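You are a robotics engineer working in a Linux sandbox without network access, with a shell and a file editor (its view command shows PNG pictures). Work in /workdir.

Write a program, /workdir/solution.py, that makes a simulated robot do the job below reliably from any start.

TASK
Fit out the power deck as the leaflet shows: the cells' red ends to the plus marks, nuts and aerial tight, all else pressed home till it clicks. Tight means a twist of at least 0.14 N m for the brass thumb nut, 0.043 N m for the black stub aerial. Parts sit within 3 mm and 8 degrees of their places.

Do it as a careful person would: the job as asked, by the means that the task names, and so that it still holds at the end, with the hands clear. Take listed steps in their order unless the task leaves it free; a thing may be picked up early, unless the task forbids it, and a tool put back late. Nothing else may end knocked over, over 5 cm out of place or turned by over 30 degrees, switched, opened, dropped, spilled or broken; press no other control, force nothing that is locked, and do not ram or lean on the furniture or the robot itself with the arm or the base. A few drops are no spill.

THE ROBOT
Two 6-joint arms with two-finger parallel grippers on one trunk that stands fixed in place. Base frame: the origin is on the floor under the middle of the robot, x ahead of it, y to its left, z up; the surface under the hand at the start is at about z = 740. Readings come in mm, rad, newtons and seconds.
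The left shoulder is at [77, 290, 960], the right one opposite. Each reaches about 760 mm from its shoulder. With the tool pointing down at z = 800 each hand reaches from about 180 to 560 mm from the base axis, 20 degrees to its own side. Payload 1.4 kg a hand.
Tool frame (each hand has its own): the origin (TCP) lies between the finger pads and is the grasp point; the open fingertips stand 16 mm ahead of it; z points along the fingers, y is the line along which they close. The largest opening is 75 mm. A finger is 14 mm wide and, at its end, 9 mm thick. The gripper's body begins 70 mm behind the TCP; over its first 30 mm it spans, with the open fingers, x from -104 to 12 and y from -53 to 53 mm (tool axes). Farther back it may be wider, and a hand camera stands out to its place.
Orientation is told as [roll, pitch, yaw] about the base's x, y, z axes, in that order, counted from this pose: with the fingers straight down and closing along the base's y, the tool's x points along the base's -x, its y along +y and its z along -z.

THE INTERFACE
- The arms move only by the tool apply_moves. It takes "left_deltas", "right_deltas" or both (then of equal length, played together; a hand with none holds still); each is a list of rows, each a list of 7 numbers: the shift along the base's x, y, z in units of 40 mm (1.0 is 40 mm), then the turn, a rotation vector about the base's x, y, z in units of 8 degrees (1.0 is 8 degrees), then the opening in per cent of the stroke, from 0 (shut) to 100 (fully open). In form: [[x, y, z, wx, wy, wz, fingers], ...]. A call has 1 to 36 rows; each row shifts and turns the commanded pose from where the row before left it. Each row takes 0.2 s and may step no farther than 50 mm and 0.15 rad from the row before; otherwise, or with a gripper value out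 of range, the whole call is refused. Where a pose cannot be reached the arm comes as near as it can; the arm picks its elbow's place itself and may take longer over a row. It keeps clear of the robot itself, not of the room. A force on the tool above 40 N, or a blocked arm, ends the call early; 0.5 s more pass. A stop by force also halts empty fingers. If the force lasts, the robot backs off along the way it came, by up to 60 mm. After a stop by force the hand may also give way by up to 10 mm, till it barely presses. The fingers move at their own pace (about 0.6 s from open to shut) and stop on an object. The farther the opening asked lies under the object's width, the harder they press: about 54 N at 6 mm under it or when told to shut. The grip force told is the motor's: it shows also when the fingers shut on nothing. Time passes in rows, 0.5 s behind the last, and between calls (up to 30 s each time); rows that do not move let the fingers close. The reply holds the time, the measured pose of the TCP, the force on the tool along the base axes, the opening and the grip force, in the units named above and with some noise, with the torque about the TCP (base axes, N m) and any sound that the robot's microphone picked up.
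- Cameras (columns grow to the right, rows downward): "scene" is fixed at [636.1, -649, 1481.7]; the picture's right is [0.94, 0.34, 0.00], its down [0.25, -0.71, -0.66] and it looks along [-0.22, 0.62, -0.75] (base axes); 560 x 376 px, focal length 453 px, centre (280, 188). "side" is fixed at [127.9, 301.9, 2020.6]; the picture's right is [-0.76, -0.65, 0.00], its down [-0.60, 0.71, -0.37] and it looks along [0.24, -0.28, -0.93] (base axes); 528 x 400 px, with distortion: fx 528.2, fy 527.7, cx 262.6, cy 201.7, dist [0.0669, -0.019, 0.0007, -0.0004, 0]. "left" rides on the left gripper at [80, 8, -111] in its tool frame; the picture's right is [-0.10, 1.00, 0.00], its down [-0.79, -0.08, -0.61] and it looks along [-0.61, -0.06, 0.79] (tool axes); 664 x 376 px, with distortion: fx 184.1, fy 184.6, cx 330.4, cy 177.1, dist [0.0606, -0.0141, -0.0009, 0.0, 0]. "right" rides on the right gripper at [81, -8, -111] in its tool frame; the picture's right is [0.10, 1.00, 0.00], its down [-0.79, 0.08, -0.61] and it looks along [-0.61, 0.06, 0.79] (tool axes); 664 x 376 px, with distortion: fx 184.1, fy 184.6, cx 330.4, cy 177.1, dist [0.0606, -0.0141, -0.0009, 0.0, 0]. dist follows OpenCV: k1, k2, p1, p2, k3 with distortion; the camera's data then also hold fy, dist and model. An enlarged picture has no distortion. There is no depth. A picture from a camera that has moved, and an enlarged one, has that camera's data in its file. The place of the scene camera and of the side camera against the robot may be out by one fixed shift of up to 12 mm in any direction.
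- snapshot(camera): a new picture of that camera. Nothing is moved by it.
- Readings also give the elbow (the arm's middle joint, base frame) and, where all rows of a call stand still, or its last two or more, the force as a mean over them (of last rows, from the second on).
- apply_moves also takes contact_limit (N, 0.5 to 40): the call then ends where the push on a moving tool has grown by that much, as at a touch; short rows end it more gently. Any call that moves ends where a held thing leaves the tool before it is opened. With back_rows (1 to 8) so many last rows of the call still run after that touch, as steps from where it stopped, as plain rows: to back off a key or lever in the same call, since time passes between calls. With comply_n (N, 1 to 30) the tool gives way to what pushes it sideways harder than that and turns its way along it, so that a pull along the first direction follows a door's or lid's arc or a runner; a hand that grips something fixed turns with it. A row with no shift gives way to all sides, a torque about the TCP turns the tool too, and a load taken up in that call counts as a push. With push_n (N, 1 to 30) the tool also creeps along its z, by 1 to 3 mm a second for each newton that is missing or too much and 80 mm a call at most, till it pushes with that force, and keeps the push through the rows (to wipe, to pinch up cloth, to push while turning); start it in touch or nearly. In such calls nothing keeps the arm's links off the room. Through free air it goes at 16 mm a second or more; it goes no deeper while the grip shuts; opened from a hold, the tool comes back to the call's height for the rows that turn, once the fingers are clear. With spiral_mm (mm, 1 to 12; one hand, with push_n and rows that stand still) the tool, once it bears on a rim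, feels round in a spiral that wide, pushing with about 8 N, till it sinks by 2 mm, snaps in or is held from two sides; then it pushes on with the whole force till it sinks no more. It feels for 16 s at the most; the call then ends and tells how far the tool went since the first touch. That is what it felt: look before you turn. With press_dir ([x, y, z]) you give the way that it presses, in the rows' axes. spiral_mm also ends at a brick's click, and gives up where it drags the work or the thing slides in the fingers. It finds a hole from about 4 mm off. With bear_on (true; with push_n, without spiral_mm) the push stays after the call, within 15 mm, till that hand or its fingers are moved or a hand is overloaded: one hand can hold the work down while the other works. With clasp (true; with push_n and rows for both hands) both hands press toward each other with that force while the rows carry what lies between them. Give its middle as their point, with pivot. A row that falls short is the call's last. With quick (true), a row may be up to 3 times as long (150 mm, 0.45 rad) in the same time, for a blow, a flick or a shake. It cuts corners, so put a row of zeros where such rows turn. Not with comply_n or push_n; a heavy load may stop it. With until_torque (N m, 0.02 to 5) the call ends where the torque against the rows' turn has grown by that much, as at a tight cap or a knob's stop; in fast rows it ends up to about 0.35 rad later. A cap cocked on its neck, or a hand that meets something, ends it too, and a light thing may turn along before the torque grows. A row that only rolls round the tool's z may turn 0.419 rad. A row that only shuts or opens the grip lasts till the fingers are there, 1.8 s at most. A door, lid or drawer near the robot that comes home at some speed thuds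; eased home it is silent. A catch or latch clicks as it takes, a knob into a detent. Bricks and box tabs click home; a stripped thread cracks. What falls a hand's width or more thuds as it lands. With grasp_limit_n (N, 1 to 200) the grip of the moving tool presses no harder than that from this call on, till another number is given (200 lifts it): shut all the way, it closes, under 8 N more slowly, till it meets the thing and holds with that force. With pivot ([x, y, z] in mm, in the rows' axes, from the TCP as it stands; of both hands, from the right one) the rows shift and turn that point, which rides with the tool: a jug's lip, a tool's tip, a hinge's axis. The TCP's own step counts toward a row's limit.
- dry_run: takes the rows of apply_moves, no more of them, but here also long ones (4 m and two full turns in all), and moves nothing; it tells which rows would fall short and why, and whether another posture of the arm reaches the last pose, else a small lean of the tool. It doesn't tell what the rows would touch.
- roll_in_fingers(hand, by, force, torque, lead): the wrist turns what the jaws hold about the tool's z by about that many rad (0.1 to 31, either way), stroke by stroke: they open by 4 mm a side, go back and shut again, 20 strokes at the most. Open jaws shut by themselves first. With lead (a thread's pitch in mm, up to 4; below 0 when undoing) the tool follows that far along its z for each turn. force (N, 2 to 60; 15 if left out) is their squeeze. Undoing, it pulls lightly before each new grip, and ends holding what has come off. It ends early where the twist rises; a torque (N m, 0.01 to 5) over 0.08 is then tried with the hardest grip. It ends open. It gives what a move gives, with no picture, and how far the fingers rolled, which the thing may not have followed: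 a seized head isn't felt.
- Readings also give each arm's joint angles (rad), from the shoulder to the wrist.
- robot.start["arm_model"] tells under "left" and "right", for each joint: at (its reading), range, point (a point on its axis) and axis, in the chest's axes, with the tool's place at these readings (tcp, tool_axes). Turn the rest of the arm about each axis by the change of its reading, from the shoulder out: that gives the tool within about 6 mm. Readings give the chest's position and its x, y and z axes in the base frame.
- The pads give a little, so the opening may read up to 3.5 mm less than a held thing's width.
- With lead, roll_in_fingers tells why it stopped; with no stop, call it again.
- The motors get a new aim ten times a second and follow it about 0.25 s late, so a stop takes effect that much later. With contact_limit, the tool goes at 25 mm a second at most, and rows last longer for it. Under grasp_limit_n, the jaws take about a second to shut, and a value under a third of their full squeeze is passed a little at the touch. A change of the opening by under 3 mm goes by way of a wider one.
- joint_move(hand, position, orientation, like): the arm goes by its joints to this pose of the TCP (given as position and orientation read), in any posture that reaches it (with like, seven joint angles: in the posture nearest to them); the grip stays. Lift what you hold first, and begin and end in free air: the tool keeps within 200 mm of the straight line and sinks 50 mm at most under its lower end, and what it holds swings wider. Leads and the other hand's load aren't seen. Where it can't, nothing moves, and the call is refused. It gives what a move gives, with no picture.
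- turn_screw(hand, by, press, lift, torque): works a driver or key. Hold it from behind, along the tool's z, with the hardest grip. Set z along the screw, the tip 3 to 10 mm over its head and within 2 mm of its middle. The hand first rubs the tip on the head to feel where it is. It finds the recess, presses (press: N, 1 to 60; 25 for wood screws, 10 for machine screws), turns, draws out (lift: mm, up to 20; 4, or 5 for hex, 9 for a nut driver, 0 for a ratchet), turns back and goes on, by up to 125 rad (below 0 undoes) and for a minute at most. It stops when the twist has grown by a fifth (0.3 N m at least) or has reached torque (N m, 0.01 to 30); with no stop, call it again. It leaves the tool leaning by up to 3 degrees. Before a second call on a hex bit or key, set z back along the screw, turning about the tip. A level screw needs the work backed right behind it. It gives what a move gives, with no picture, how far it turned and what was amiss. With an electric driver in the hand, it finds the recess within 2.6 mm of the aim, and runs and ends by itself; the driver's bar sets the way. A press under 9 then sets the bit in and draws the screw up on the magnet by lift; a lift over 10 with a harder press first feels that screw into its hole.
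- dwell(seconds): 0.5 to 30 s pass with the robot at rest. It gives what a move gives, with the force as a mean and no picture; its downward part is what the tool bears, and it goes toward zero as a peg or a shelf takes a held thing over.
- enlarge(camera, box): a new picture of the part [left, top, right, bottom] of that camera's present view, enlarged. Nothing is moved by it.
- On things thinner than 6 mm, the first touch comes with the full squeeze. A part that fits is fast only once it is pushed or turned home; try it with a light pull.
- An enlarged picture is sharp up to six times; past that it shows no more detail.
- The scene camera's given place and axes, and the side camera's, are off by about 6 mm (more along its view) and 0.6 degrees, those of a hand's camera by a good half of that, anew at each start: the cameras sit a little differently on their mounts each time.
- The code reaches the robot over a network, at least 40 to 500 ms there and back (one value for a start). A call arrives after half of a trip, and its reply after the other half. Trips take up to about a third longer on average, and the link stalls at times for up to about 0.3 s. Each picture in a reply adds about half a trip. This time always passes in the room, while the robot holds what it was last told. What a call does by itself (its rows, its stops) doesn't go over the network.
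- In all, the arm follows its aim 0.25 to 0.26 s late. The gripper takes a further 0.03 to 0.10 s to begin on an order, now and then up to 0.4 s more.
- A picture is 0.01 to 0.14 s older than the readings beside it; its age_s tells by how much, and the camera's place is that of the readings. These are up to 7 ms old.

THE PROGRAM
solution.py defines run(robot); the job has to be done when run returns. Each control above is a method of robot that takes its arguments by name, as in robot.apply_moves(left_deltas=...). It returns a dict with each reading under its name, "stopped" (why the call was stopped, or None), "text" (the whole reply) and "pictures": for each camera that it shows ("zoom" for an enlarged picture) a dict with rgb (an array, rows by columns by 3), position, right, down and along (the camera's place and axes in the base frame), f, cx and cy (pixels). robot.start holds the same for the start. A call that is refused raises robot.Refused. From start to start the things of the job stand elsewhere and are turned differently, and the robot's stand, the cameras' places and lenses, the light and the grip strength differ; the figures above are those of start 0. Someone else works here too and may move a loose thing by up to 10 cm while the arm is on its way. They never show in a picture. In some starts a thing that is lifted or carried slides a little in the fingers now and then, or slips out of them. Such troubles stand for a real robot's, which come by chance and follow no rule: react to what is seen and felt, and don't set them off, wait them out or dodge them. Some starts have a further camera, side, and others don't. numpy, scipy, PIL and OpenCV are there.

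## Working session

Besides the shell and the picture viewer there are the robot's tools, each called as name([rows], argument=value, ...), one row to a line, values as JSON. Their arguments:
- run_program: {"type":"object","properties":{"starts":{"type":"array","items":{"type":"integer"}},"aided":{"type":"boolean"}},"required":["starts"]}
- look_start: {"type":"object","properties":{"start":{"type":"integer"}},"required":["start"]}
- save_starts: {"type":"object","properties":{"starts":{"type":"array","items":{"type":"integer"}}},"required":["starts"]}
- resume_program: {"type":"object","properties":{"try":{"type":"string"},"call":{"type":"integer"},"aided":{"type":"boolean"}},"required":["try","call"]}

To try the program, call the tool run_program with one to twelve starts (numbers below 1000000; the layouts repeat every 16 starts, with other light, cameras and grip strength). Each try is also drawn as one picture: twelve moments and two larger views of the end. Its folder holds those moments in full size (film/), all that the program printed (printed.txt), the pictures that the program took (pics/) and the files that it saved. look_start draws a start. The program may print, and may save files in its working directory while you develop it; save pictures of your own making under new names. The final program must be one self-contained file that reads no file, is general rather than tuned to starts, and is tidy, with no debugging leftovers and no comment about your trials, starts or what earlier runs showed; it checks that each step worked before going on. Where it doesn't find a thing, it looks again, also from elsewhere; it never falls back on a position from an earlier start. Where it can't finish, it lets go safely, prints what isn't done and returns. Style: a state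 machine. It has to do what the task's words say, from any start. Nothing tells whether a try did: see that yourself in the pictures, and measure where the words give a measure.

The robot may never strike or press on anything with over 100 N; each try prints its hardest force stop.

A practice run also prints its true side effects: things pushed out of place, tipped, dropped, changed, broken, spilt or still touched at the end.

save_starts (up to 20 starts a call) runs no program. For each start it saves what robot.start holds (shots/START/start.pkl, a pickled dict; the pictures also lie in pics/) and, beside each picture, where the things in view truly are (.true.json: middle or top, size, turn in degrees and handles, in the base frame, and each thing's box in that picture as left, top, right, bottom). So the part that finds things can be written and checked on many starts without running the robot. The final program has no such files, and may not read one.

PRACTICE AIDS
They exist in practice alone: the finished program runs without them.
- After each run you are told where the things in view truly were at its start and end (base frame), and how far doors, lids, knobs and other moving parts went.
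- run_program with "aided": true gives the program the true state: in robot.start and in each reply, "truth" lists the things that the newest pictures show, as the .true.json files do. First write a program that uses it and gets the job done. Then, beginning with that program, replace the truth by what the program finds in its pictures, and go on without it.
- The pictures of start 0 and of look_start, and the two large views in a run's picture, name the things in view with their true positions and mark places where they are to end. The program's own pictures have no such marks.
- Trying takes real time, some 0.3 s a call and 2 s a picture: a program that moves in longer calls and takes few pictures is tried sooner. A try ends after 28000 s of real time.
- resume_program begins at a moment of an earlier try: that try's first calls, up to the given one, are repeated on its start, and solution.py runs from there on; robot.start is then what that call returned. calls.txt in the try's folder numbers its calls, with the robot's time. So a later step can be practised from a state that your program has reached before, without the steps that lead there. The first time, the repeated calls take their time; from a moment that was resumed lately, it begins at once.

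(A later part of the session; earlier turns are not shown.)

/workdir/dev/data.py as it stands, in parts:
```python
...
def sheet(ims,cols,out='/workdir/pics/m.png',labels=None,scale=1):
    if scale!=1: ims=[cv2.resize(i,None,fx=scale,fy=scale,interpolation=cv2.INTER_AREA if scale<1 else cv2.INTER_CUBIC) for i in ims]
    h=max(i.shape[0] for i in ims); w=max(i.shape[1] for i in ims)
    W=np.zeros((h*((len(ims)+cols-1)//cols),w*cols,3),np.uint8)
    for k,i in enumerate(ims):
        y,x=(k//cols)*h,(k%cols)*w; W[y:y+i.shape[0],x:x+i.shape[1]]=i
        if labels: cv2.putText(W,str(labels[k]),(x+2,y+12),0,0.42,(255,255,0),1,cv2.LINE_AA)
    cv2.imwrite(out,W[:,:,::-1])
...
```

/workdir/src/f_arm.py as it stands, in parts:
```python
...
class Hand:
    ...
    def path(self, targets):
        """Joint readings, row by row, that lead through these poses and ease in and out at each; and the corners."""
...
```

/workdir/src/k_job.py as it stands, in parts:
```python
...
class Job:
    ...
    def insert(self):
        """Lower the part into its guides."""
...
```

run_program(starts=[811,829,846,863,880,897,914,931,948,965,982,1001], aided=false)

```text
start 811: the program ran to its end; ended at 2326 s after 933 calls; force stops 0; side effects: none; picture: runs/027_start811/film.png
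truly, at the start (base frame, mm): green main board middle [448.0, 207.0, 755.0], turned -82.0 degrees; brass thumb nut middle [232.0, -158.0, 749.0], turned 78.0 degrees; brass thumb nut middle [528.0, 125.0, 749.0], turned 84.0 degrees; teal round cell middle [265.0, 166.0, 749.0], turned 88.0 degrees; teal round cell middle [287.0, 246.0, 749.0], turned -161.0 degrees; orange cell clamp middle [588.0, -295.0, 745.0], turned -57.0 degrees; finned motor driver middle [550.0, -207.0, 750.0], turned 170.0 degrees; finned motor driver middle [420.0, -284.0, 750.0], turned -79.0 degrees; green charger module middle [280.0, -219.0, 748.0], turned 136.0 degrees; red fuse middle [353.0, -203.0, 743.0], turned -129.0 degrees; blue fuse middle [426.0, 67.0, 743.0], turned 76.0 degrees; black relay middle [558.0, -50.0, 752.0], turned 64.0 degrees; grey radio receiver middle [522.0, 187.0, 750.0], turned -143.0 degrees; black stub aerial middle [395.0, -222.0, 771.0], turned 159.0 degrees; yellow arming link middle [561.0, -90.0, 756.0], turned -29.0 degrees; cream power deck middle [330.0, -10.0, 761.0], turned -90.0 degrees
truly, at the end (base frame, mm): green main board middle [349.0, -56.0, 762.0], turned -90.0 degrees; brass thumb nut middle [330.0, -108.0, 768.0], turned -32.0 degrees; brass thumb nut middle [330.0, -4.0, 768.0], turned 97.0 degrees; teal round cell middle [347.0, 56.0, 763.0], turned -90.0 degrees; teal round cell middle [313.0, 56.0, 763.0], turned -90.0 degrees; orange cell clamp middle [330.0, 78.0, 778.0], turned -90.0 degrees; finned motor driver middle [363.0, -42.0, 769.0], turned -90.0 degrees; finned motor driver middle [363.0, -12.0, 769.0], turned -89.0 degrees; green charger module middle [363.0, -83.0, 767.0], turned -90.0 degrees; red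 fuse middle [333.0, -30.0, 768.0], turned -90.0 degrees; blue fuse middle [333.0, -52.0, 769.0], turned 89.0 degrees; black relay middle [558.0, -50.0, 752.0], turned 64.0 degrees; grey radio receiver middle [522.0, 187.0, 750.0], turned -143.0 degrees; black stub aerial middle [395.0, -222.0, 771.0], turned 159.0 degrees; yellow arming link middle [561.0, -90.0, 756.0], turned -29.0 degrees; black mudguard middle [275.0, -405.0, 750.0], turned -88.0 degrees
truly, parts that move: pickup rear right wheel turns from 0 (shut) to 360 (open) degrees: 0 at the start, 0 to 0 on the way, 0 at the end
board: in place
thumb nut: tight at 0.33 N m
thumb nut: tight at 0.36 N m
cell: clicked home
cell: clicked home
clamp: clicked home
charger: clicked home
driver: clicked home
driver: clicked home
blue fuse: clicked home
Stopped: the red fuse was not found. Not fitted: red fuse, relay, receiver, arming link, aerial

start 829: the program ran to its end; ended at 1834 s after 980 calls; force stops 0; side effects: none; picture: runs/027_start829/film.png
truly, at the start (base frame, mm): green main board middle [556.0, 197.0, 755.0], turned -90.0 degrees; brass thumb nut middle [462.0, 45.0, 749.0], turned -105.0 degrees; brass thumb nut middle [459.0, 277.0, 749.0], turned -142.0 degrees; teal round cell middle [603.0, -107.0, 749.0], turned 82.0 degrees; teal round cell middle [485.0, -133.0, 749.0], turned -102.0 degrees; orange cell clamp middle [527.0, -217.0, 745.0], turned -88.0 degrees; finned motor driver middle [406.0, -268.0, 750.0], turned 26.0 degrees; finned motor driver middle [320.0, -243.0, 750.0], turned 149.0 degrees; green charger module middle [369.0, -139.0, 748.0], turned 9.0 degrees; red fuse middle [354.0, 289.0, 743.0], turned -163.0 degrees; blue fuse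 middle [584.0, 306.0, 743.0], turned 152.0 degrees; black relay middle [399.0, -204.0, 752.0], turned -167.0 degrees; grey radio receiver middle [450.0, 196.0, 750.0], turned -61.0 degrees; black stub aerial middle [521.0, -70.0, 771.0], turned 144.0 degrees; yellow arming link middle [280.0, -45.0, 756.0], turned -126.0 degrees; cream power deck middle [380.0, 40.0, 761.0], turned -90.0 degrees
truly, at the end (base frame, mm): green main board middle [399.0, -7.0, 762.0], turned -91.0 degrees; brass thumb nut middle [380.0, -58.0, 768.0], turned 109.0 degrees; brass thumb nut middle [380.0, 46.0, 768.0], turned 90.0 degrees; teal round cell middle [397.0, 106.0, 762.0], turned -90.0 degrees; teal round cell middle [363.0, 106.0, 762.0], turned -90.0 degrees; orange cell clamp middle [380.0, 128.0, 778.0], turned -90.0 degrees; finned motor driver middle [414.0, 37.0, 769.0], turned 89.0 degrees; finned motor driver middle [413.0, 7.0, 769.0], turned 89.0 degrees; green charger module middle [413.0, -33.0, 767.0], turned -91.0 degrees; red fuse middle [383.0, 19.0, 768.0], turned 88.0 degrees; blue fuse middle [383.0, -2.0, 769.0], turned 89.0 degrees; black relay middle [382.0, -29.0, 771.0], turned -91.0 degrees; grey radio receiver middle [347.0, 10.0, 760.0], turned -92.0 degrees; black stub aerial middle [347.0, 1.0, 795.0], turned -83.0 degrees; yellow arming link middle [347.0, -34.0, 766.0], turned -91.0 degrees; pickup rear right wheel middle [352.0, -494.0, 766.0], turned to 0.0 degrees (shut 0.0, open 360.0)
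truly, parts that move: pickup rear right wheel turns from 0 (shut) to 360 (open) degrees: 0 at the start, 0 to 0 on the way, 0 at the end
board: in place
thumb nut: tight at 0.36 N m
thumb nut: tight at 0.40 N m
cell: clicked home
cell: clicked home
clamp: clicked home
charger: clicked home
driver: clicked home
driver: clicked home
blue fuse: clicked home
red fuse: clicked home
relay: clicked home
receiver: clicked home
arming link: clicked home
aerial: tight at 0.14 N m
receiver: clicked home
The power deck is fitted out.

start 846: the program ran to its end; ended at 1678 s after 856 calls; force stops 0; side effects: none; picture: runs/027_start846/film.png
truly, at the start (base frame, mm): green main board middle [527.0, 151.0, 755.0], turned -101.0 degrees; brass thumb nut middle [343.0, 290.0, 749.0], turned -79.0 degrees; brass thumb nut middle [647.0, 239.0, 749.0], turned 72.0 degrees; teal round cell middle [365.0, -216.0, 749.0], turned -142.0 degrees; teal round cell middle [499.0, -58.0, 757.0], turned 74.0 degrees; orange cell clamp middle [583.0, 19.0, 745.0], turned -18.0 degrees; finned motor driver middle [643.0, -13.0, 750.0], turned 105.0 degrees; finned motor driver middle [471.0, -159.0, 750.0], turned -129.0 degrees; green charger module middle [294.0, -82.0, 748.0], turned -48.0 degrees; red fuse middle [590.0, 286.0, 743.0], turned 92.0 degrees; blue fuse middle [358.0, 233.0, 743.0], turned -18.0 degrees; black relay middle [557.0, -110.0, 752.0], turned -85.0 degrees; grey radio receiver middle [302.0, 188.0, 750.0], turned 70.0 degrees; black stub aerial middle [441.0, -256.0, 771.0], turned -175.0 degrees; yellow arming link middle [289.0, -231.0, 756.0], turned -153.0 degrees; pickup rear right wheel middle [352.0, -494.0, 766.0], turned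 to 0.0 degrees (shut 0.0, open 360.0)
truly, at the end (base frame, mm): green main board middle [399.0, -7.0, 762.0], turned -90.0 degrees; brass thumb nut middle [380.0, 46.0, 768.0], turned -83.0 degrees; brass thumb nut middle [380.0, -58.0, 768.0], turned -77.0 degrees; teal round cell middle [363.0, 106.0, 762.0], turned -90.0 degrees; teal round cell middle [397.0, 106.0, 763.0], turned -90.0 degrees; orange cell clamp middle [380.0, 128.0, 778.0], turned -90.0 degrees; finned motor driver middle [414.0, 37.0, 769.0], turned 89.0 degrees; finned motor driver middle [414.0, 7.0, 769.0], turned -91.0 degrees; green charger module middle [413.0, -33.0, 767.0], turned -91.0 degrees; red fuse middle [384.0, 19.0, 768.0], turned 89.0 degrees; blue fuse middle [383.0, -3.0, 769.0], turned 88.0 degrees; black relay middle [382.0, -28.0, 772.0], turned 90.0 degrees; grey radio receiver middle [347.0, 10.0, 760.0], turned -92.0 degrees; black stub aerial middle [347.0, 1.0, 795.0], turned -38.0 degrees; yellow arming link middle [347.0, -34.0, 766.0], turned -91.0 degrees; pickup rear right wheel middle [352.0, -494.0, 766.0], turned to 0.0 degrees (shut 0.0, open 360.0)
truly, parts that move: pickup rear right wheel turns from 0 (shut) to 360 (open) degrees: 0 at the start, 0 to 0 on the way, 0 at the end
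board: in place
thumb nut: tight at 0.36 N m
thumb nut: tight at 0.32 N m
cell: clicked home
cell: clicked home
clamp: clicked home
charger: clicked home
driver: clicked home
driver: clicked home
blue fuse: clicked home
red fuse: clicked home
relay: clicked home
receiver: clicked home
arming link: clicked home
aerial: tight at 0.21 N m
receiver: clicked home
The power deck is fitted out.

start 863: the program ran to its end; ended at 1711 s after 856 calls; force stops 0; side effects: none; picture: runs/027_start863/film.png
truly, at the start (base frame, mm): green main board middle [402.0, 209.0, 755.0], turned -85.0 degrees; brass thumb nut middle [319.0, 165.0, 749.0], turned 16.0 degrees; brass thumb nut middle [272.0, 229.0, 749.0], turned -51.0 degrees; teal round cell middle [449.0, 105.0, 749.0], turned -1.0 degrees; teal round cell middle [426.0, -81.0, 749.0], turned 82.0 degrees; orange cell clamp middle [363.0, -296.0, 745.0], turned -6.0 degrees; finned motor driver middle [242.0, 16.0, 750.0], turned 108.0 degrees; finned motor driver middle [260.0, 122.0, 750.0], turned -87.0 degrees; green charger module middle [386.0, -205.0, 748.0], turned -160.0 degrees; red fuse middle [677.0, -209.0, 743.0], turned 173.0 degrees; blue fuse middle [519.0, 125.0, 743.0], turned -172.0 degrees; black relay middle [336.0, -206.0, 752.0], turned 142.0 degrees; grey radio receiver middle [490.0, 241.0, 750.0], turned 31.0 degrees; black stub aerial middle [571.0, -214.0, 771.0], turned 176.0 degrees; yellow arming link middle [464.0, -132.0, 756.0], turned -74.0 degrees; black mudguard middle [275.0, -405.0, 750.0], turned -88.0 degrees
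truly, at the end (base frame, mm): green main board middle [349.0, -56.0, 762.0], turned -90.0 degrees; brass thumb nut middle [330.0, -4.0, 768.0], turned -8.0 degrees; brass thumb nut middle [330.0, -108.0, 768.0], turned -118.0 degrees; teal round cell middle [313.0, 56.0, 763.0], turned -90.0 degrees; teal round cell middle [347.0, 56.0, 763.0], turned -91.0 degrees; orange cell clamp middle [330.0, 78.0, 778.0], turned -90.0 degrees; finned motor driver middle [363.0, -12.0, 769.0], turned 90.0 degrees; finned motor driver middle [363.0, -42.0, 769.0], turned -90.0 degrees; green charger module middle [363.0, -83.0, 767.0], turned -90.0 degrees; red fuse middle [333.0, -30.0, 769.0], turned -90.0 degrees; blue fuse middle [333.0, -52.0, 769.0], turned 89.0 degrees; black relay middle [332.0, -78.0, 772.0], turned -91.0 degrees; grey radio receiver middle [297.0, -40.0, 760.0], turned -92.0 degrees; black stub aerial middle [297.0, -49.0, 795.0], turned 99.0 degrees; yellow arming link middle [297.0, -84.0, 766.0], turned 90.0 degrees; black mudguard middle [275.0, -405.0, 750.0], turned -88.0 degrees
board: in place
thumb nut: tight at 0.35 N m
thumb nut: tight at 0.45 N m
cell: clicked home
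cell: clicked home
clamp: clicked home
charger: clicked home
driver: clicked home
driver: clicked home
blue fuse: clicked home
red fuse: clicked home
relay: clicked home
receiver: clicked home
arming link: clicked home
aerial: tight at 0.14 N m
receiver: clicked home
The power deck is fitted out.

start 880: the program ran to its end; ended at 1885 s after 990 calls; force stops 0; side effects: none; picture: runs/027_start880/film.png
truly, at the start (base frame, mm): green main board middle [574.0, 109.0, 755.0], turned -115.0 degrees; brass thumb nut middle [280.0, 40.0, 749.0], turned 147.0 degrees; brass thumb nut middle [630.0, -28.0, 749.0], turned -55.0 degrees; teal round cell middle [340.0, 194.0, 749.0], turned -130.0 degrees; teal round cell middle [302.0, 99.0, 749.0], turned 29.0 degrees; orange cell clamp middle [425.0, -345.0, 745.0], turned -14.0 degrees; finned motor driver middle [478.0, -135.0, 750.0], turned 5.0 degrees; finned motor driver middle [474.0, -82.0, 750.0], turned 122.0 degrees; green charger module middle [400.0, -246.0, 748.0], turned -98.0 degrees; red fuse middle [289.0, -14.0, 743.0], turned 155.0 degrees; blue fuse middle [360.0, -195.0, 745.0], turned 90.0 degrees; black relay middle [551.0, -357.0, 752.0], turned -170.0 degrees; grey radio receiver middle [454.0, 120.0, 750.0], turned 119.0 degrees; black stub aerial middle [625.0, -290.0, 771.0], turned 174.0 degrees; yellow arming link middle [283.0, -142.0, 756.0], turned -74.0 degrees; black mudguard middle [325.0, -455.0, 750.0], turned -88.0 degrees
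truly, at the end (base frame, mm): green main board middle [399.0, -105.0, 762.0], turned -90.0 degrees; brass thumb nut middle [380.0, -54.0, 768.0], turned 86.0 degrees; brass thumb nut middle [380.0, -158.0, 768.0], turned -101.0 degrees; teal round cell middle [363.0, 6.0, 763.0], turned -90.0 degrees; teal round cell middle [397.0, 6.0, 763.0], turned -90.0 degrees; orange cell clamp middle [380.0, 28.0, 778.0], turned -90.0 degrees; finned motor driver middle [413.0, -62.0, 769.0], turned 90.0 degrees; finned motor driver middle [413.0, -92.0, 769.0], turned 90.0 degrees; green charger module middle [413.0, -132.0, 767.0], turned -90.0 degrees; red fuse middle [383.0, -79.0, 769.0], turned -90.0 degrees; blue fuse middle [383.0, -101.0, 769.0], turned -90.0 degrees; black relay middle [382.0, -127.0, 772.0], turned -90.0 degrees; grey radio receiver middle [347.0, -90.0, 760.0], turned -91.0 degrees; black stub aerial middle [347.0, -99.0, 795.0], turned -144.0 degrees; yellow arming link middle [347.0, -134.0, 766.0], turned -90.0 degrees; black mudguard middle [325.0, -455.0, 750.0], turned -88.0 degrees
board: in place
thumb nut: tight at 0.41 N m
thumb nut: tight at 0.30 N m
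cell: clicked home
cell: clicked home
clamp: clicked home
charger: clicked home
driver: clicked home
driver: clicked home
blue fuse: clicked home
red fuse: clicked home
relay: clicked home
trouble: a part slipped out of the fingers
receiver: clicked home
arming link: clicked home
aerial: tight at 0.15 N m
receiver: clicked home
The power deck is fitted out.

start 897: the program ran to its end; ended at 1619 s after 871 calls; force stops 0; side effects: none; picture: runs/027_start897/film.png
truly, at the start (base frame, mm): green main board middle [544.0, 176.0, 755.0], turned -102.0 degrees; brass thumb nut middle [454.0, 242.0, 749.0], turned 72.0 degrees; brass thumb nut middle [465.0, 160.0, 749.0], turned -178.0 degrees; teal round cell middle [500.0, -106.0, 749.0], turned -164.0 degrees; teal round cell middle [569.0, 36.0, 757.0], turned -97.0 degrees; orange cell clamp middle [467.0, -219.0, 745.0], turned -65.0 degrees; finned motor driver middle [353.0, -177.0, 750.0], turned 135.0 degrees; finned motor driver middle [306.0, -110.0, 750.0], turned 84.0 degrees; green charger module middle [519.0, -278.0, 748.0], turned -169.0 degrees; red fuse middle [276.0, -68.0, 743.0], turned 78.0 degrees; blue fuse middle [555.0, -230.0, 743.0], turned 15.0 degrees; black relay middle [286.0, 23.0, 752.0], turned 64.0 degrees; grey radio receiver middle [284.0, 132.0, 750.0], turned 62.0 degrees; black stub aerial middle [596.0, -137.0, 771.0], turned 145.0 degrees; yellow arming link middle [586.0, -91.0, 756.0], turned 125.0 degrees; pickup rear right wheel middle [352.0, -494.0, 766.0], turned to 0.0 degrees (shut 0.0, open 360.0)
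truly, at the end (base frame, mm): green main board middle [399.0, -6.0, 762.0], turned -90.0 degrees; brass thumb nut middle [380.0, 46.0, 768.0], turned 89.0 degrees; brass thumb nut middle [380.0, -58.0, 768.0], turned 135.0 degrees; teal round cell middle [363.0, 106.0, 763.0], turned -90.0 degrees; teal round cell middle [397.0, 106.0, 762.0], turned -90.0 degrees; orange cell clamp middle [380.0, 128.0, 778.0], turned -90.0 degrees; finned motor driver middle [413.0, 38.0, 769.0], turned 90.0 degrees; finned motor driver middle [413.0, 8.0, 769.0], turned 90.0 degrees; green charger module middle [413.0, -33.0, 767.0], turned -90.0 degrees; red fuse middle [383.0, 20.0, 769.0], turned 90.0 degrees; blue fuse middle [383.0, -2.0, 768.0], turned 90.0 degrees; black relay middle [382.0, -28.0, 772.0], turned 90.0 degrees; grey radio receiver middle [347.0, 10.0, 760.0], turned -92.0 degrees; black stub aerial middle [347.0, 1.0, 795.0], turned -14.0 degrees; yellow arming link middle [347.0, -34.0, 766.0], turned 90.0 degrees; pickup rear right wheel middle [352.0, -494.0, 766.0], turned to 0.0 degrees (shut 0.0, open 360.0)
truly, parts that move: pickup rear right wheel turns from 0 (shut) to 360 (open) degrees: 0 at the start, 0 to 0 on the way, 0 at the end
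board: in place
thumb nut: tight at 0.33 N m
thumb nut: tight at 0.37 N m
cell: clicked home
cell: clicked home
clamp: clicked home
charger: clicked home
driver: clicked home
driver: clicked home
blue fuse: clicked home
red fuse: clicked home
relay: clicked home
receiver: clicked home
arming link: clicked home
aerial: tight at 0.15 N m
receiver: clicked home
The power deck is fitted out.

start 914: the program ran to its end; ended at 1913 s after 947 calls; force stops 0; side effects: none; picture: runs/027_start914/film.png
truly, at the start (base frame, mm): green main board middle [553.0, 234.0, 755.0], turned -94.0 degrees; brass thumb nut middle [289.0, 199.0, 749.0], turned -152.0 degrees; brass thumb nut middle [412.0, 217.0, 749.0], turned 126.0 degrees; teal round cell middle [487.0, -123.0, 749.0], turned -58.0 degrees; teal round cell middle [486.0, 178.0, 749.0], turned -102.0 degrees; orange cell clamp middle [697.0, -243.0, 745.0], turned 129.0 degrees; finned motor driver middle [264.0, -29.0, 750.0], turned -113.0 degrees; finned motor driver middle [471.0, 43.0, 750.0], turned -75.0 degrees; green charger module middle [282.0, -96.0, 748.0], turned 91.0 degrees; red fuse middle [345.0, 269.0, 743.0], turned -82.0 degrees; blue fuse middle [391.0, -113.0, 743.0], turned -26.0 degrees; black relay middle [283.0, 34.0, 752.0], turned 180.0 degrees; grey radio receiver middle [396.0, 274.0, 750.0], turned 104.0 degrees; black stub aerial middle [591.0, -83.0, 771.0], turned 148.0 degrees; yellow arming link middle [389.0, -209.0, 756.0], turned -55.0 degrees; cream power deck middle [380.0, 40.0, 761.0], turned -90.0 degrees
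truly, at the end (base frame, mm): green main board middle [399.0, -6.0, 762.0], turned -90.0 degrees; brass thumb nut middle [380.0, 46.0, 768.0], turned 176.0 degrees; brass thumb nut middle [380.0, -58.0, 768.0], turned 68.0 degrees; teal round cell middle [363.0, 106.0, 763.0], turned -90.0 degrees; teal round cell middle [397.0, 106.0, 762.0], turned -90.0 degrees; orange cell clamp middle [380.0, 128.0, 778.0], turned 90.0 degrees; finned motor driver middle [413.0, 8.0, 769.0], turned -90.0 degrees; finned motor driver middle [413.0, 38.0, 769.0], turned -90.0 degrees; green charger module middle [413.0, -33.0, 767.0], turned -90.0 degrees; red fuse middle [383.0, 20.0, 769.0], turned 90.0 degrees; blue fuse middle [383.0, -2.0, 769.0], turned 90.0 degrees; black relay middle [382.0, -28.0, 771.0], turned -91.0 degrees; grey radio receiver middle [347.0, 10.0, 760.0], turned -92.0 degrees; black stub aerial middle [347.0, 1.0, 795.0], turned -16.0 degrees; yellow arming link middle [347.0, -34.0, 766.0], turned 89.0 degrees; pickup rear right wheel middle [352.0, -494.0, 766.0], turned to 0.0 degrees (shut 0.0, open 360.0)
truly, parts that move: pickup rear right wheel turns from 0 (shut) to 360 (open) degrees: 0 at the start, 0 to 0 on the way, 0 at the end
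board: in place
thumb nut: tight at 0.32 N m
thumb nut: tight at 0.34 N m
cell: clicked home
cell: clicked home
clamp: clicked home
charger: clicked home
driver: clicked home
driver: clicked home
blue fuse: clicked home
red fuse: clicked home
relay: clicked home
receiver: clicked home
arming link: clicked home
aerial: tight at 0.16 N m
receiver: clicked home
The power deck is fitted out.

start 931: the program ran to its end; ended at 1651 s after 879 calls; force stops 0; side effects: none; picture: runs/027_start931/film.png
truly, at the start (base frame, mm): green main board middle [505.0, 181.0, 755.0], turned -86.0 degrees; brass thumb nut middle [218.0, 82.0, 749.0], turned 26.0 degrees; brass thumb nut middle [567.0, 0.0, 749.0], turned -50.0 degrees; teal round cell middle [251.0, 202.0, 749.0], turned 69.0 degrees; teal round cell middle [343.0, 189.0, 749.0], turned 100.0 degrees; orange cell clamp middle [568.0, -310.0, 745.0], turned -58.0 degrees; finned motor driver middle [531.0, -181.0, 750.0], turned -93.0 degrees; finned motor driver middle [463.0, -328.0, 750.0], turned 107.0 degrees; green charger module middle [343.0, -208.0, 748.0], turned -140.0 degrees; red fuse middle [275.0, -260.0, 743.0], turned -60.0 degrees; blue fuse middle [443.0, -172.0, 743.0], turned -101.0 degrees; black relay middle [428.0, 84.0, 752.0], turned 143.0 degrees; grey radio receiver middle [408.0, 177.0, 750.0], turned -106.0 degrees; black stub aerial middle [595.0, -117.0, 771.0], turned -169.0 degrees; yellow arming link middle [423.0, -10.0, 756.0], turned -72.0 degrees; cream power deck middle [330.0, -10.0, 761.0], turned -90.0 degrees
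truly, at the end (base frame, mm): green main board middle [348.0, -56.0, 762.0], turned -90.0 degrees; brass thumb nut middle [330.0, -4.0, 768.0], turned -50.0 degrees; brass thumb nut middle [330.0, -108.0, 768.0], turned -136.0 degrees; teal round cell middle [313.0, 56.0, 763.0], turned -90.0 degrees; teal round cell middle [347.0, 56.0, 763.0], turned -90.0 degrees; orange cell clamp middle [330.0, 78.0, 778.0], turned -91.0 degrees; finned motor driver middle [362.0, -42.0, 769.0], turned -90.0 degrees; finned motor driver middle [362.0, -12.0, 769.0], turned 90.0 degrees; green charger module middle [362.0, -82.0, 767.0], turned -90.0 degrees; red fuse middle [332.0, -29.0, 769.0], turned 90.0 degrees; blue fuse middle [332.0, -52.0, 769.0], turned -90.0 degrees; black relay middle [331.0, -78.0, 772.0], turned 90.0 degrees; grey radio receiver middle [297.0, -40.0, 760.0], turned -91.0 degrees; black stub aerial middle [297.0, -49.0, 795.0], turned -34.0 degrees; yellow arming link middle [297.0, -84.0, 766.0], turned -90.0 degrees; black mudguard middle [275.0, -405.0, 750.0], turned -88.0 degrees
board: in place
thumb nut: tight at 0.32 N m
thumb nut: tight at 0.32 N m
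cell: clicked home
cell: clicked home
clamp: clicked home
charger: clicked home
driver: clicked home
driver: clicked home
blue fuse: clicked home
red fuse: clicked home
relay: clicked home
receiver: clicked home
arming link: clicked home
aerial: tight at 0.12 N m
receiver: clicked home
The power deck is fitted out.

start 948: the program ran to its end; ended at 1904 s after 970 calls; force stops 0; side effects: none; picture: runs/027_start948/film.png
truly, at the start (base frame, mm): green main board middle [484.0, 146.0, 755.0], turned -95.0 degrees; brass thumb nut middle [310.0, 152.0, 749.0], turned -113.0 degrees; brass thumb nut middle [397.0, 208.0, 749.0], turned -12.0 degrees; teal round cell middle [564.0, -22.0, 749.0], turned 90.0 degrees; teal round cell middle [577.0, 214.0, 749.0], turned 121.0 degrees; orange cell clamp middle [430.0, -310.0, 745.0], turned -82.0 degrees; finned motor driver middle [218.0, -23.0, 750.0], turned -17.0 degrees; finned motor driver middle [467.0, -209.0, 750.0], turned -37.0 degrees; green charger module middle [388.0, -194.0, 748.0], turned -147.0 degrees; red fuse middle [422.0, -44.0, 743.0], turned -12.0 degrees; blue fuse middle [590.0, -301.0, 743.0], turned -144.0 degrees; black relay middle [245.0, -204.0, 752.0], turned -175.0 degrees; grey radio receiver middle [420.0, 94.0, 750.0], turned 91.0 degrees; black stub aerial middle [589.0, -186.0, 771.0], turned 164.0 degrees; yellow arming link middle [430.0, -107.0, 756.0], turned 41.0 degrees; black mudguard middle [275.0, -405.0, 750.0], turned -88.0 degrees
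truly, at the end (base frame, mm): green main board middle [349.0, -56.0, 762.0], turned -90.0 degrees; brass thumb nut middle [330.0, -4.0, 768.0], turned -121.0 degrees; brass thumb nut middle [330.0, -108.0, 768.0], turned -79.0 degrees; teal round cell middle [347.0, 56.0, 763.0], turned -90.0 degrees; teal round cell middle [313.0, 56.0, 763.0], turned -90.0 degrees; orange cell clamp middle [330.0, 78.0, 778.0], turned -91.0 degrees; finned motor driver middle [363.0, -42.0, 769.0], turned -90.0 degrees; finned motor driver middle [363.0, -12.0, 769.0], turned -90.0 degrees; green charger module middle [362.0, -83.0, 767.0], turned -90.0 degrees; red fuse middle [333.0, -30.0, 769.0], turned 90.0 degrees; blue fuse middle [333.0, -52.0, 769.0], turned -90.0 degrees; black relay middle [331.0, -78.0, 771.0], turned -91.0 degrees; grey radio receiver middle [297.0, -40.0, 760.0], turned -92.0 degrees; black stub aerial middle [297.0, -49.0, 795.0], turned 157.0 degrees; yellow arming link middle [297.0, -84.0, 766.0], turned 90.0 degrees; black mudguard middle [275.0, -405.0, 750.0], turned -88.0 degrees
board: in place
thumb nut: tight at 0.32 N m
thumb nut: tight at 0.33 N m
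cell: clicked home
cell: clicked home
clamp: clicked home
charger: clicked home
driver: clicked home
driver: clicked home
blue fuse: clicked home
red fuse: clicked home
relay: clicked home
receiver: clicked home
arming link: clicked home
aerial: tight at 0.12 N m
receiver: clicked home
The power deck is fitted out.

start 965: the program ran to its end; ended at 2249 s after 970 calls; force stops 0; side effects: none; picture: runs/027_start965/film.png
truly, at the start (base frame, mm): green main board middle [591.0, 189.0, 755.0], turned -103.0 degrees; brass thumb nut middle [394.0, 212.0, 749.0], turned -27.0 degrees; brass thumb nut middle [645.0, 38.0, 749.0], turned -102.0 degrees; teal round cell middle [474.0, -123.0, 749.0], turned -96.0 degrees; teal round cell middle [290.0, 59.0, 749.0], turned -76.0 degrees; orange cell clamp middle [404.0, -213.0, 745.0], turned 166.0 degrees; finned motor driver middle [466.0, -26.0, 750.0], turned 167.0 degrees; finned motor driver middle [610.0, -224.0, 750.0], turned -137.0 degrees; green charger module middle [316.0, -124.0, 748.0], turned -4.0 degrees; red fuse middle [544.0, -259.0, 743.0], turned -61.0 degrees; blue fuse middle [496.0, 145.0, 743.0], turned -130.0 degrees; black relay middle [289.0, 123.0, 752.0], turned 117.0 degrees; grey radio receiver middle [346.0, 273.0, 750.0], turned 32.0 degrees; black stub aerial middle [561.0, -152.0, 771.0], turned 161.0 degrees; yellow arming link middle [652.0, -56.0, 756.0], turned -117.0 degrees; cream power deck middle [380.0, 40.0, 761.0], turned -90.0 degrees
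truly, at the end (base frame, mm): green main board middle [399.0, -6.0, 762.0], turned -90.0 degrees; brass thumb nut middle [380.0, 46.0, 768.0], turned -4.0 degrees; brass thumb nut middle [380.0, -58.0, 768.0], turned 145.0 degrees; teal round cell middle [363.0, 106.0, 762.0], turned -90.0 degrees; teal round cell middle [397.0, 106.0, 763.0], turned -90.0 degrees; orange cell clamp middle [380.0, 128.0, 778.0], turned -90.0 degrees; finned motor driver middle [413.0, 38.0, 769.0], turned 89.0 degrees; finned motor driver middle [413.0, 8.0, 769.0], turned -91.0 degrees; green charger module middle [413.0, -33.0, 767.0], turned -91.0 degrees; red fuse middle [383.0, 20.0, 769.0], turned -90.0 degrees; blue fuse middle [383.0, -2.0, 769.0], turned 90.0 degrees; black relay middle [382.0, -28.0, 771.0], turned 89.0 degrees; grey radio receiver middle [347.0, 10.0, 760.0], turned -92.0 degrees; black stub aerial middle [347.0, 1.0, 795.0], turned 74.0 degrees; yellow arming link middle [347.0, -34.0, 766.0], turned -90.0 degrees; pickup rear right wheel middle [352.0, -494.0, 766.0], turned to 0.0 degrees (shut 0.0, open 360.0)
truly, parts that move: pickup rear right wheel turns from 0 (shut) to 360 (open) degrees: 0 at the start, 0 to 0 on the way, 0 at the end
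board: in place
thumb nut: tight at 0.29 N m
thumb nut: tight at 0.34 N m
cell: clicked home
cell: clicked home
clamp: clicked home
charger: clicked home
driver: clicked home
driver: clicked home
blue fuse: clicked home
red fuse: clicked home
relay: clicked home
receiver: clicked home
arming link: clicked home
aerial: tight at 0.14 N m
receiver: clicked home
The power deck is fitted out.

start 982: the program ran to its end; ended at 1792 s after 873 calls; force stops 0; side effects: none; picture: runs/027_start982/film.png
truly, at the start (base frame, mm): green main board middle [494.0, 68.0, 755.0], turned -87.0 degrees; brass thumb nut middle [265.0, 121.0, 749.0], turned 46.0 degrees; brass thumb nut middle [419.0, 95.0, 749.0], turned -55.0 degrees; teal round cell middle [232.0, 45.0, 749.0], turned 72.0 degrees; teal round cell middle [301.0, 55.0, 749.0], turned 55.0 degrees; orange cell clamp middle [520.0, -382.0, 745.0], turned -114.0 degrees; finned motor driver middle [281.0, -433.0, 750.0], turned -177.0 degrees; finned motor driver middle [416.0, -118.0, 750.0], turned -148.0 degrees; green charger module middle [496.0, -271.0, 748.0], turned -25.0 degrees; red fuse middle [593.0, -170.0, 743.0], turned -29.0 degrees; blue fuse middle [237.0, -94.0, 743.0], turned -137.0 degrees; black relay middle [223.0, -228.0, 752.0], turned 78.0 degrees; grey radio receiver middle [371.0, 88.0, 750.0], turned 110.0 degrees; black stub aerial middle [505.0, -324.0, 771.0], turned 143.0 degrees; yellow arming link middle [431.0, -239.0, 756.0], turned -174.0 degrees; cream power deck middle [330.0, -110.0, 761.0], turned -90.0 degrees
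truly, at the end (base frame, mm): green main board middle [348.0, -157.0, 762.0], turned -90.0 degrees; brass thumb nut middle [330.0, -208.0, 768.0], turned 41.0 degrees; brass thumb nut middle [330.0, -104.0, 768.0], turned 6.0 degrees; teal round cell middle [347.0, -44.0, 763.0], turned -91.0 degrees; teal round cell middle [313.0, -44.0, 762.0], turned -91.0 degrees; orange cell clamp middle [330.0, -22.0, 778.0], turned -90.0 degrees; finned motor driver middle [362.0, -143.0, 769.0], turned -91.0 degrees; finned motor driver middle [363.0, -113.0, 769.0], turned -91.0 degrees; green charger module middle [362.0, -183.0, 767.0], turned -91.0 degrees; red fuse middle [332.0, -131.0, 768.0], turned -90.0 degrees; blue fuse middle [332.0, -152.0, 769.0], turned 89.0 degrees; black relay middle [331.0, -179.0, 771.0], turned 89.0 degrees; grey radio receiver middle [297.0, -140.0, 760.0], turned -92.0 degrees; black stub aerial middle [297.0, -149.0, 795.0], turned 151.0 degrees; yellow arming link middle [297.0, -184.0, 766.0], turned -90.0 degrees; black mudguard middle [275.0, -505.0, 750.0], turned -88.0 degrees
board: in place
thumb nut: tight at 0.30 N m
thumb nut: tight at 0.40 N m
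cell: clicked home
cell: clicked home
clamp: clicked home
charger: clicked home
driver: clicked home
driver: clicked home
blue fuse: clicked home
cell: in place
clamp: clicked home
red fuse: clicked home
relay: clicked home
receiver: clicked home
arming link: clicked home
aerial: tight at 0.12 N m
receiver: clicked home
The power deck is fitted out.

start 1001: the program ran to its end; ended at 1894 s after 814 calls; force stops 0; side effects: none; picture: runs/027_start1001/film.png
truly, at the start (base frame, mm): green main board middle [597.0, 48.0, 755.0], turned -100.0 degrees; brass thumb nut middle [474.0, -140.0, 749.0], turned 84.0 degrees; brass thumb nut middle [289.0, -116.0, 749.0], turned 176.0 degrees; teal round cell middle [613.0, -240.0, 749.0], turned 163.0 degrees; teal round cell middle [497.0, -263.0, 749.0], turned -166.0 degrees; orange cell clamp middle [618.0, -380.0, 745.0], turned 175.0 degrees; finned motor driver middle [350.0, -331.0, 750.0], turned -83.0 degrees; finned motor driver middle [286.0, -220.0, 750.0], turned -59.0 degrees; green charger module middle [635.0, -169.0, 748.0], turned 24.0 degrees; red fuse middle [525.0, -426.0, 743.0], turned 139.0 degrees; blue fuse middle [369.0, 105.0, 743.0], turned 83.0 degrees; black relay middle [468.0, -191.0, 752.0], turned -33.0 degrees; grey radio receiver middle [457.0, 124.0, 750.0], turned -69.0 degrees; black stub aerial middle [531.0, -319.0, 771.0], turned 156.0 degrees; yellow arming link middle [275.0, -293.0, 756.0], turned 107.0 degrees; black mudguard middle [325.0, -505.0, 750.0], turned -88.0 degrees
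truly, at the end (base frame, mm): green main board middle [399.0, -156.0, 762.0], turned -90.0 degrees; brass thumb nut middle [380.0, -208.0, 768.0], turned 26.0 degrees; brass thumb nut middle [380.0, -104.0, 768.0], turned -118.0 degrees; teal round cell middle [397.0, -44.0, 762.0], turned -91.0 degrees; teal round cell middle [363.0, -44.0, 763.0], turned -90.0 degrees; orange cell clamp middle [380.0, -22.0, 778.0], turned 90.0 degrees; finned motor driver middle [413.0, -142.0, 769.0], turned -90.0 degrees; finned motor driver middle [413.0, -112.0, 769.0], turned -90.0 degrees; green charger module middle [413.0, -183.0, 767.0], turned -90.0 degrees; red fuse middle [383.0, -130.0, 769.0], turned -91.0 degrees; blue fuse middle [383.0, -152.0, 769.0], turned 89.0 degrees; black relay middle [382.0, -178.0, 772.0], turned 89.0 degrees; grey radio receiver middle [347.0, -140.0, 760.0], turned -92.0 degrees; black stub aerial middle [347.0, -149.0, 795.0], turned -93.0 degrees; yellow arming link middle [347.0, -184.0, 766.0], turned -91.0 degrees; black mudguard middle [325.0, -505.0, 750.0], turned -88.0 degrees
board: in place
thumb nut: tight at 0.29 N m
thumb nut: tight at 0.29 N m
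cell: clicked home
cell: clicked home
clamp: clicked home
charger: clicked home
driver: clicked home
driver: clicked home
blue fuse: clicked home
red fuse: clicked home
relay: clicked home
receiver: clicked home
arming link: clicked home
aerial: tight at 0.12 N m
receiver: clicked home
The power deck is fitted out.
```

```bash
cd /workdir; ls runs/027_start811 runs/027_start811/pics | head -12; grep -v "apply_moves$" runs/027_start811/calls.txt | tail -150 | awk '{printf "%s | ", $0} END {print ""}' | cut -c1-6000; sed -n 700,720p runs/027_start811/calls.txt
```

```text
runs/027_start811:
calls.txt
film
film.png
pics
printed.txt
solution.py

runs/027_start811/pics:
000_left.json
000_left.png
000_right.json
394 988.3 s enlarge | 410 1009.1 s enlarge | 413 1022.6 s enlarge | 415 1028.2 s enlarge | 427 1050.4 s enlarge | 429 1053.5 s enlarge | 433 1059.7 s enlarge | 445 1075.6 s enlarge | 447 1081.9 s enlarge | 449 1093.7 s enlarge | 458 1112.2 s enlarge | 460 1115.6 s enlarge | 471 1130.4 s enlarge | 473 1138.0 s enlarge | 475 1149.3 s enlarge | 486 1169.6 s enlarge | 490 1176.3 s enlarge | 501 1192.2 s enlarge | 503 1198.5 s enlarge | 505 1206.8 s enlarge | 514 1224.5 s enlarge | 516 1228.1 s enlarge | 527 1244.1 s enlarge | 530 1257.8 s enlarge | 532 1268.1 s enlarge | 546 1303.0 s enlarge | 565 1328.5 s enlarge | 567 1337.8 s enlarge | 570 1342.7 s enlarge | 572 1346.2 s enlarge | 586 1365.2 s enlarge | 589 1378.6 s enlarge | 591 1390.4 s enlarge | 604 1412.3 s enlarge | 621 1435.6 s enlarge | 623 1443.5 s enlarge | 626 1448.1 s enlarge | 639 1465.7 s enlarge | 641 1471.1 s enlarge | 654 1489.1 s enlarge | 656 1500.6 s enlarge | 668 1517.0 s enlarge | 671 1531.9 s enlarge | 673 1539.3 s enlarge | 675 1543.9 s enlarge | 677 1546.9 s enlarge | 679 1550.0 s enlarge | 681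 1553.9 s enlarge | 684 1564.2 s enlarge | 687 1575.0 s enlarge | 690 1586.6 s enlarge | 692 1595.7 s enlarge | 695 1606.0 s enlarge | 697 1610.5 s enlarge | 700 1617.0 s enlarge | 702 1622.5 s enlarge | 705 1632.2 s enlarge | 708 1643.6 s enlarge | 711 1655.1 s enlarge | 714 1664.1 s enlarge | 716 1674.7 s enlarge | 718 1677.5 s enlarge | 720 1680.4 s enlarge | 722 1684.1 s enlarge | 724 1689.5 s enlarge | 726 1694.3 s enlarge | 729 1705.4 s enlarge | 731 1710.6 s enlarge | 734 1719.5 s enlarge | 736 1726.0 s enlarge | 739 1734.8 s enlarge | 742 1743.0 s enlarge | 745 1756.4 s enlarge | 747 1763.1 s enlarge | 750 1773.2 s enlarge | 753 1782.5 s enlarge | 755 1787.8 s enlarge | 758 1795.5 s enlarge | 760 1803.4 s enlarge | 762 1806.0 s enlarge | 764 1808.5 s enlarge | 766 1811.7 s enlarge | 768 1815.9 s enlarge | 770 1821.7 s enlarge | 772 1828.2 s enlarge | 774 1834.4 s enlarge | 777 1845.1 s enlarge | 780 1856.4 s enlarge | 782 1861.4 s enlarge | 784 1867.4 s enlarge | 787 1876.8 s enlarge | 789 1881.9 s enlarge | 792 1891.5 s enlarge | 794 1904.7 s enlarge | 796 1911.1 s enlarge | 799 1919.1 s enlarge | 801 1923.7 s enlarge | 803 1929.2 s enlarge | 805 1932.1 s enlarge | 807 1934.9 s enlarge | 809 1938.5 s enlarge | 812 1948.6 s enlarge | 815 1959.0 s enlarge | 818 1970.2 s enlarge | 820 1981.3 s enlarge | 823 1992.2 s enlarge | 825 1996.5 s enlarge | 828 2002.7 s enlarge | 830 2009.0 s enlarge | 833 2018.8 s enlarge | 836 2028.9 s enlarge | 839 2039.7 s enlarge | 842 2048.6 s enlarge | 844 2059.9 s enlarge | 846 2062.8 s enlarge | 848 2065.8 s enlarge | 850 2069.8 s enlarge | 852 2075.0 s enlarge | 854 2079.6 s enlarge | 857 2091.3 s enlarge | 859 2096.2 s enlarge | 862 2105.3 s enlarge | 864 2111.4 s enlarge | 867 2120.2 s enlarge | 870 2128.5 s enlarge | 873 2140.1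 s enlarge | 875 2147.5 s enlarge | 878 2158.7 s enlarge | 881 2167.2 s enlarge | 883 2172.9 s enlarge | 886 2180.8 s enlarge | 888 2187.7 s enlarge | 890 2190.2 s enlarge | 892 2192.9 s enlarge | 894 2196.0 s enlarge | 896 2200.2 s enlarge | 898 2206.0 s enlarge | 900 2212.7 s enlarge | 902 2218.2 s enlarge | 905 2227.8 s enlarge | 908 2239.9 s enlarge | 910 2245.0 s enlarge | 913 2256.2 s enlarge | 916 2264.9 s enlarge | 919 2276.6 s enlarge | 922 2290.1 s enlarge | 924 2296.8 s enlarge | 926 2301.8 s enlarge | 929 2314.3 s enlarge | 931 2318.9 s enlarge | 
700 1617.0 s enlarge
701 1622.0 s apply_moves
702 1622.5 s enlarge
703 1628.0 s apply_moves
704 1631.7 s apply_moves
705 1632.2 s enlarge
706 1638.8 s apply_moves
707 1643.1 s apply_moves
708 1643.6 s enlarge
709 1649.6 s apply_moves
710 1654.6 s apply_moves
711 1655.1 s enlarge
712 1661.2 s apply_moves
713 1663.6 s apply_moves
714 1664.1 s enlarge
715 1674.1 s apply_moves
716 1674.7 s enlarge
717 1677.0 s apply_moves
718 1677.5 s enlarge
719 1679.9 s apply_moves
720 1680.4 s enlarge
```

View /workdir/runs/027_start811/film.png

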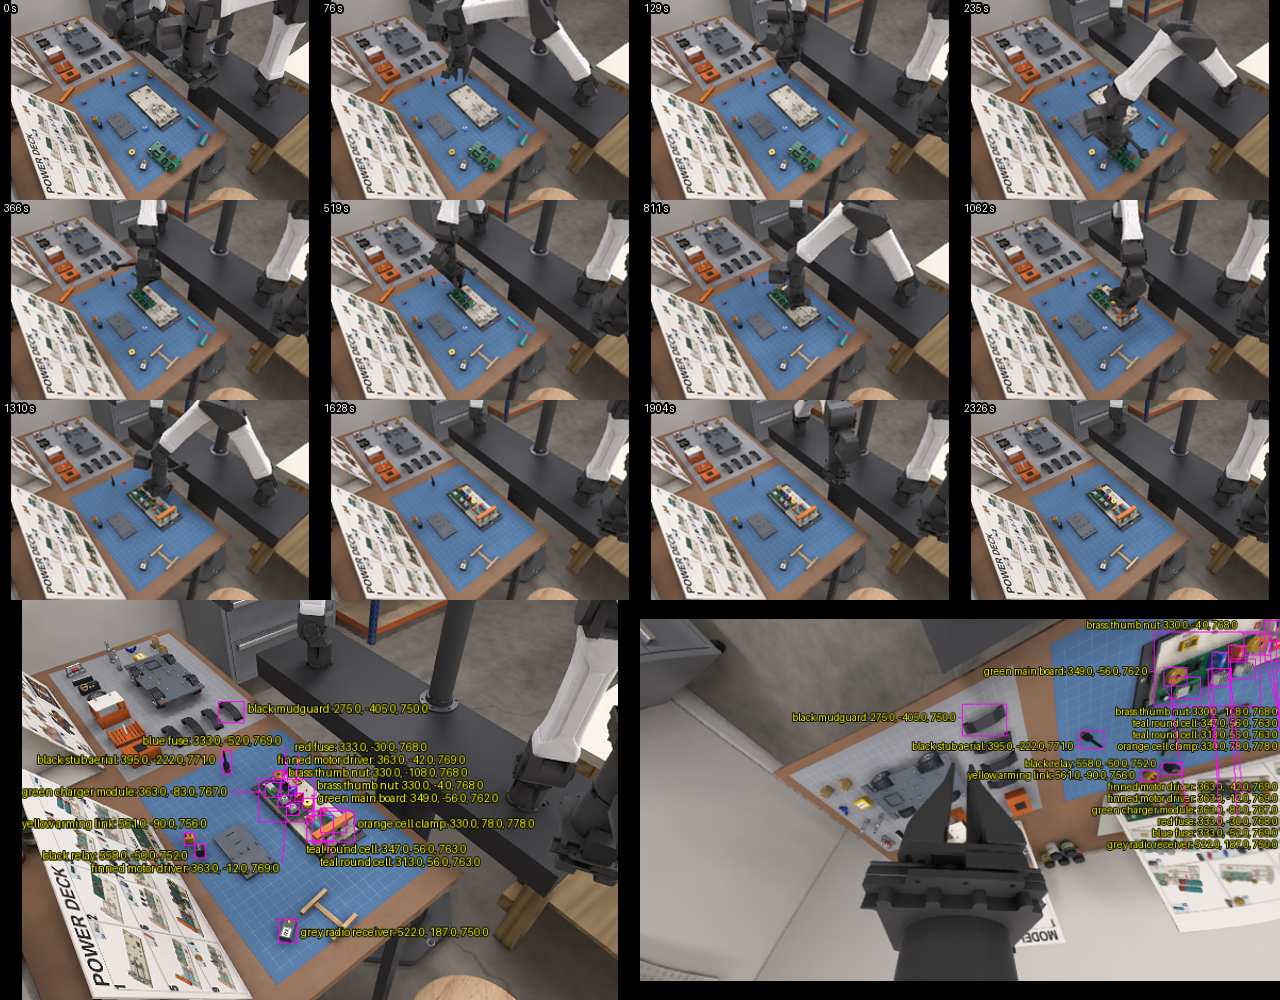

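```bash
cd /workdir && ls runs/027_start811/pics | grep png | tr '\n' ' ' | cut -c1-2500; echo; sed -n 1,21p dev/data.py; sed -n 620,672p runs/027_start811/calls.txt | tr '\n' '|'
```

```text
000_left.png 000_right.png 000_scene.png 000_side.png 001_zoom.png 002_zoom.png 005_zoom.png 007_zoom.png 011_zoom.png 014_zoom.png 017_zoom.png 020_zoom.png 023_zoom.png 026_zoom.png 030_zoom.png 033_zoom.png 035_zoom.png 037_zoom.png 042_zoom.png 045_zoom.png 048_zoom.png 051_zoom.png 053_zoom.png 056_zoom.png 058_zoom.png 061_zoom.png 063_zoom.png 066_zoom.png 068_zoom.png 072_zoom.png 076_zoom.png 080_zoom.png 083_zoom.png 095_zoom.png 099_zoom.png 104_zoom.png 117_zoom.png 118_zoom.png 122_zoom.png 124_zoom.png 136_zoom.png 147_zoom.png 152_zoom.png 165_zoom.png 167_zoom.png 254_zoom.png 255_zoom.png 258_zoom.png 261_zoom.png 272_zoom.png 280_zoom.png 286_zoom.png 288_zoom.png 299_zoom.png 302_zoom.png 357_zoom.png 358_zoom.png 360_zoom.png 362_zoom.png 374_zoom.png 382_zoom.png 384_zoom.png 394_zoom.png 398_zoom.png 400_zoom.png 419_zoom.png 421_zoom.png 424_zoom.png 434_zoom.png 438_zoom.png 441_zoom.png 458_zoom.png 461_zoom.png 463_zoom.png 475_zoom.png 477_zoom.png 481_zoom.png 494_zoom.png 496_zoom.png 498_zoom.png 507_zoom.png 509_zoom.png 521_zoom.png 523_zoom.png 525_zoom.png 536_zoom.png 540_zoom.png 552_zoom.png 554_zoom.png 556_zoom.png 565_zoom.png 567_zoom.png 579_zoom.png 582_zoom.png 584_zoom.png 598_zoom.png 618_zoom.png 620_zoom.png 623_zoom.png 625_zoom.png 639_zoom.png 642_zoom.png 645_zoom.png 658_zoom.png 675_zoom.png 677_zoom.png 680_zoom.png 694_zoom.png 696_zoom.png 709_zoom.png 711_zoom.png 723_zoom.png 726_zoom.png 728_zoom.png 731_zoom.png 733_zoom.png 735_zoom.png 737_zoom.png 740_zoom.png 743_zoom.png 746_zoom.png 748_zoom.png 751_zoom.png 753_zoom.png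 756_zoom.png 758_zoom.png 762_zoom.png 765_zoom.png 768_zoom.png 771_zoom.png 773_zoom.png 775_zoom.png 777_zoom.png 779_zoom.png 781_zoom.png 783_zoom.png 786_zoom.png 788_zoom.png 792_zoom.png 794_zoom.png 797_zoom.png 800_zoom.png 803_zoom.png 805_zoom.png 808_zoom.png 811_zoom.png 813_zoom.png 816_zoom.png 818_zoom.png 820_zoom.png 823_zoom.png 825_zoom.png 827_zoom.png 829_zoom.png 831_zoom.png 833_zoom.png 836_zoom.png 839_zoom.png 841_zoom.png 843_zoom.png 846_zoom.png 848_zoom.png 851_zoom.png 854_zoom.png 856_zoom.png 859_zoom.png 861_zoom.png 863_zoom.png 865_zoom.png 867_zoom.png 869_zoom.png 872_zoom.png 875_zoom.png 878_zoom.png 880_zoom.png 883_zoom.png 885_zoom.png 888_zoom.png 891_zoom.png 894_zoom.png 897_zoom.png 900_zoom.png 903_zoom.png 905_zoom.png 907_zoom.png 909_zoom.png 911_zoom.png 913_zoom.png 915_zoom.png 918_zoom.png 920_zoom.png 923_zoom.png 92

import pickle,glob,re,json,cv2,numpy as np
def calls(run):
    out=[]
    with open(f'/workdir/runs/{run}/log.pkl','rb') as f:
        while True:
            try: out.append(pickle.load(f))
            except EOFError: break
    return out
def pictures(run):
    """dict call number -> dict(file, cam, meta, state(latest readings), truth)"""
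    cs=calls(run); files=sorted((f for f in glob.glob(f'/workdir/runs/{run}/pics/*.png')),key=lambda f:(int(re.search(r'/(\d+)_[a-z]+.png',f).group(1)),f))
    start=[f for f in files if '/000_' in f]; files=[f for f in files if '/000_' not in f]
    n=sum(1 for c in cs[1:] if c[3]['pictures']); files=files[len(files)-n:] if len(files)>n else files
    out={}; state={}; i=0
    for n,name,kw,r,dt in cs:
        if 'left_position' in r: state=r
        if n>0 and r['pictures'] and i<len(files):
            (c,m),=r['pictures'].items()
            out[n]=dict(file=files[i],cam=kw.get('camera'),meta=m,state=state,truth=r.get('truth'),n=n,run=run); i+=1
    return out
def rgb(p): return cv2.imread(p['file'])[:,:,::-1].copy()
620 1435.1 s apply_moves|621 1435.6 s enlarge|622 1442.9 s apply_moves|623 1443.5 s enlarge|624 1446.3 s apply_moves|625 1447.5 s apply_moves|626 1448.1 s enlarge|627 1450.7 s apply_moves|628 1451.9 s apply_moves|629 1453.2 s apply_moves|630 1454.4 s apply_moves|631 1455.5 s apply_moves|632 1456.8 s apply_moves|633 1458.0 s apply_moves|634 1459.2 s apply_moves|635 1460.4 s apply_moves|636 1461.9 s apply_moves|637 1463.6 s apply_moves|638 1465.2 s apply_moves|639 1465.7 s enlarge|640 1470.6 s apply_moves|641 1471.1 s enlarge|642 1474.1 s apply_moves|643 1475.5 s apply_moves|644 1476.8 s apply_moves|645 1478.0 s apply_moves|646 1479.2 s apply_moves|647 1480.5 s apply_moves|648 1481.7 s apply_moves|649 1483.0 s apply_moves|650 1484.2 s apply_moves|651 1485.3 s apply_moves|652 1487.2 s apply_moves|653 1488.6 s apply_moves|654 1489.1 s enlarge|655 1500.1 s apply_moves|656 1500.6 s enlarge|657 1503.4 s apply_moves|658 1504.7 s apply_moves|659 1506.0 s apply_moves|660 1507.2 s apply_moves|661 1508.4 s apply_moves|662 1509.6 s apply_moves|663 1510.8 s apply_moves|664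 1512.0 s apply_moves|665 1513.3 s apply_moves|666 1515.1 s apply_moves|667 1516.5 s apply_moves|668 1517.0 s enlarge|669 1525.1 s apply_moves|670 1531.4 s apply_moves|671 1531.9 s enlarge|672 1538.7 s apply_moves|
```

```bash
cd /workdir && cat > dev/ts.py <<'EOF'
# sheet of a tidy run's pictures: ts.py run cols scale n...
import sys; sys.path.insert(0,'/workdir/dev')
from data import *
run,cols,sc=sys.argv[1],int(sys.argv[2]),float(sys.argv[3]); ns=sys.argv[4:]
sheet([cv2.imread(f'/workdir/runs/{run}/pics/{int(n):03d}_zoom.png')[:,:,::-1] for n in ns],cols,labels=ns,scale=sc)
EOF
python3 dev/ts.py 027_start811 3 0.85 675 677 680 694 696 709 711 723 726
```

```text
(no output)
```

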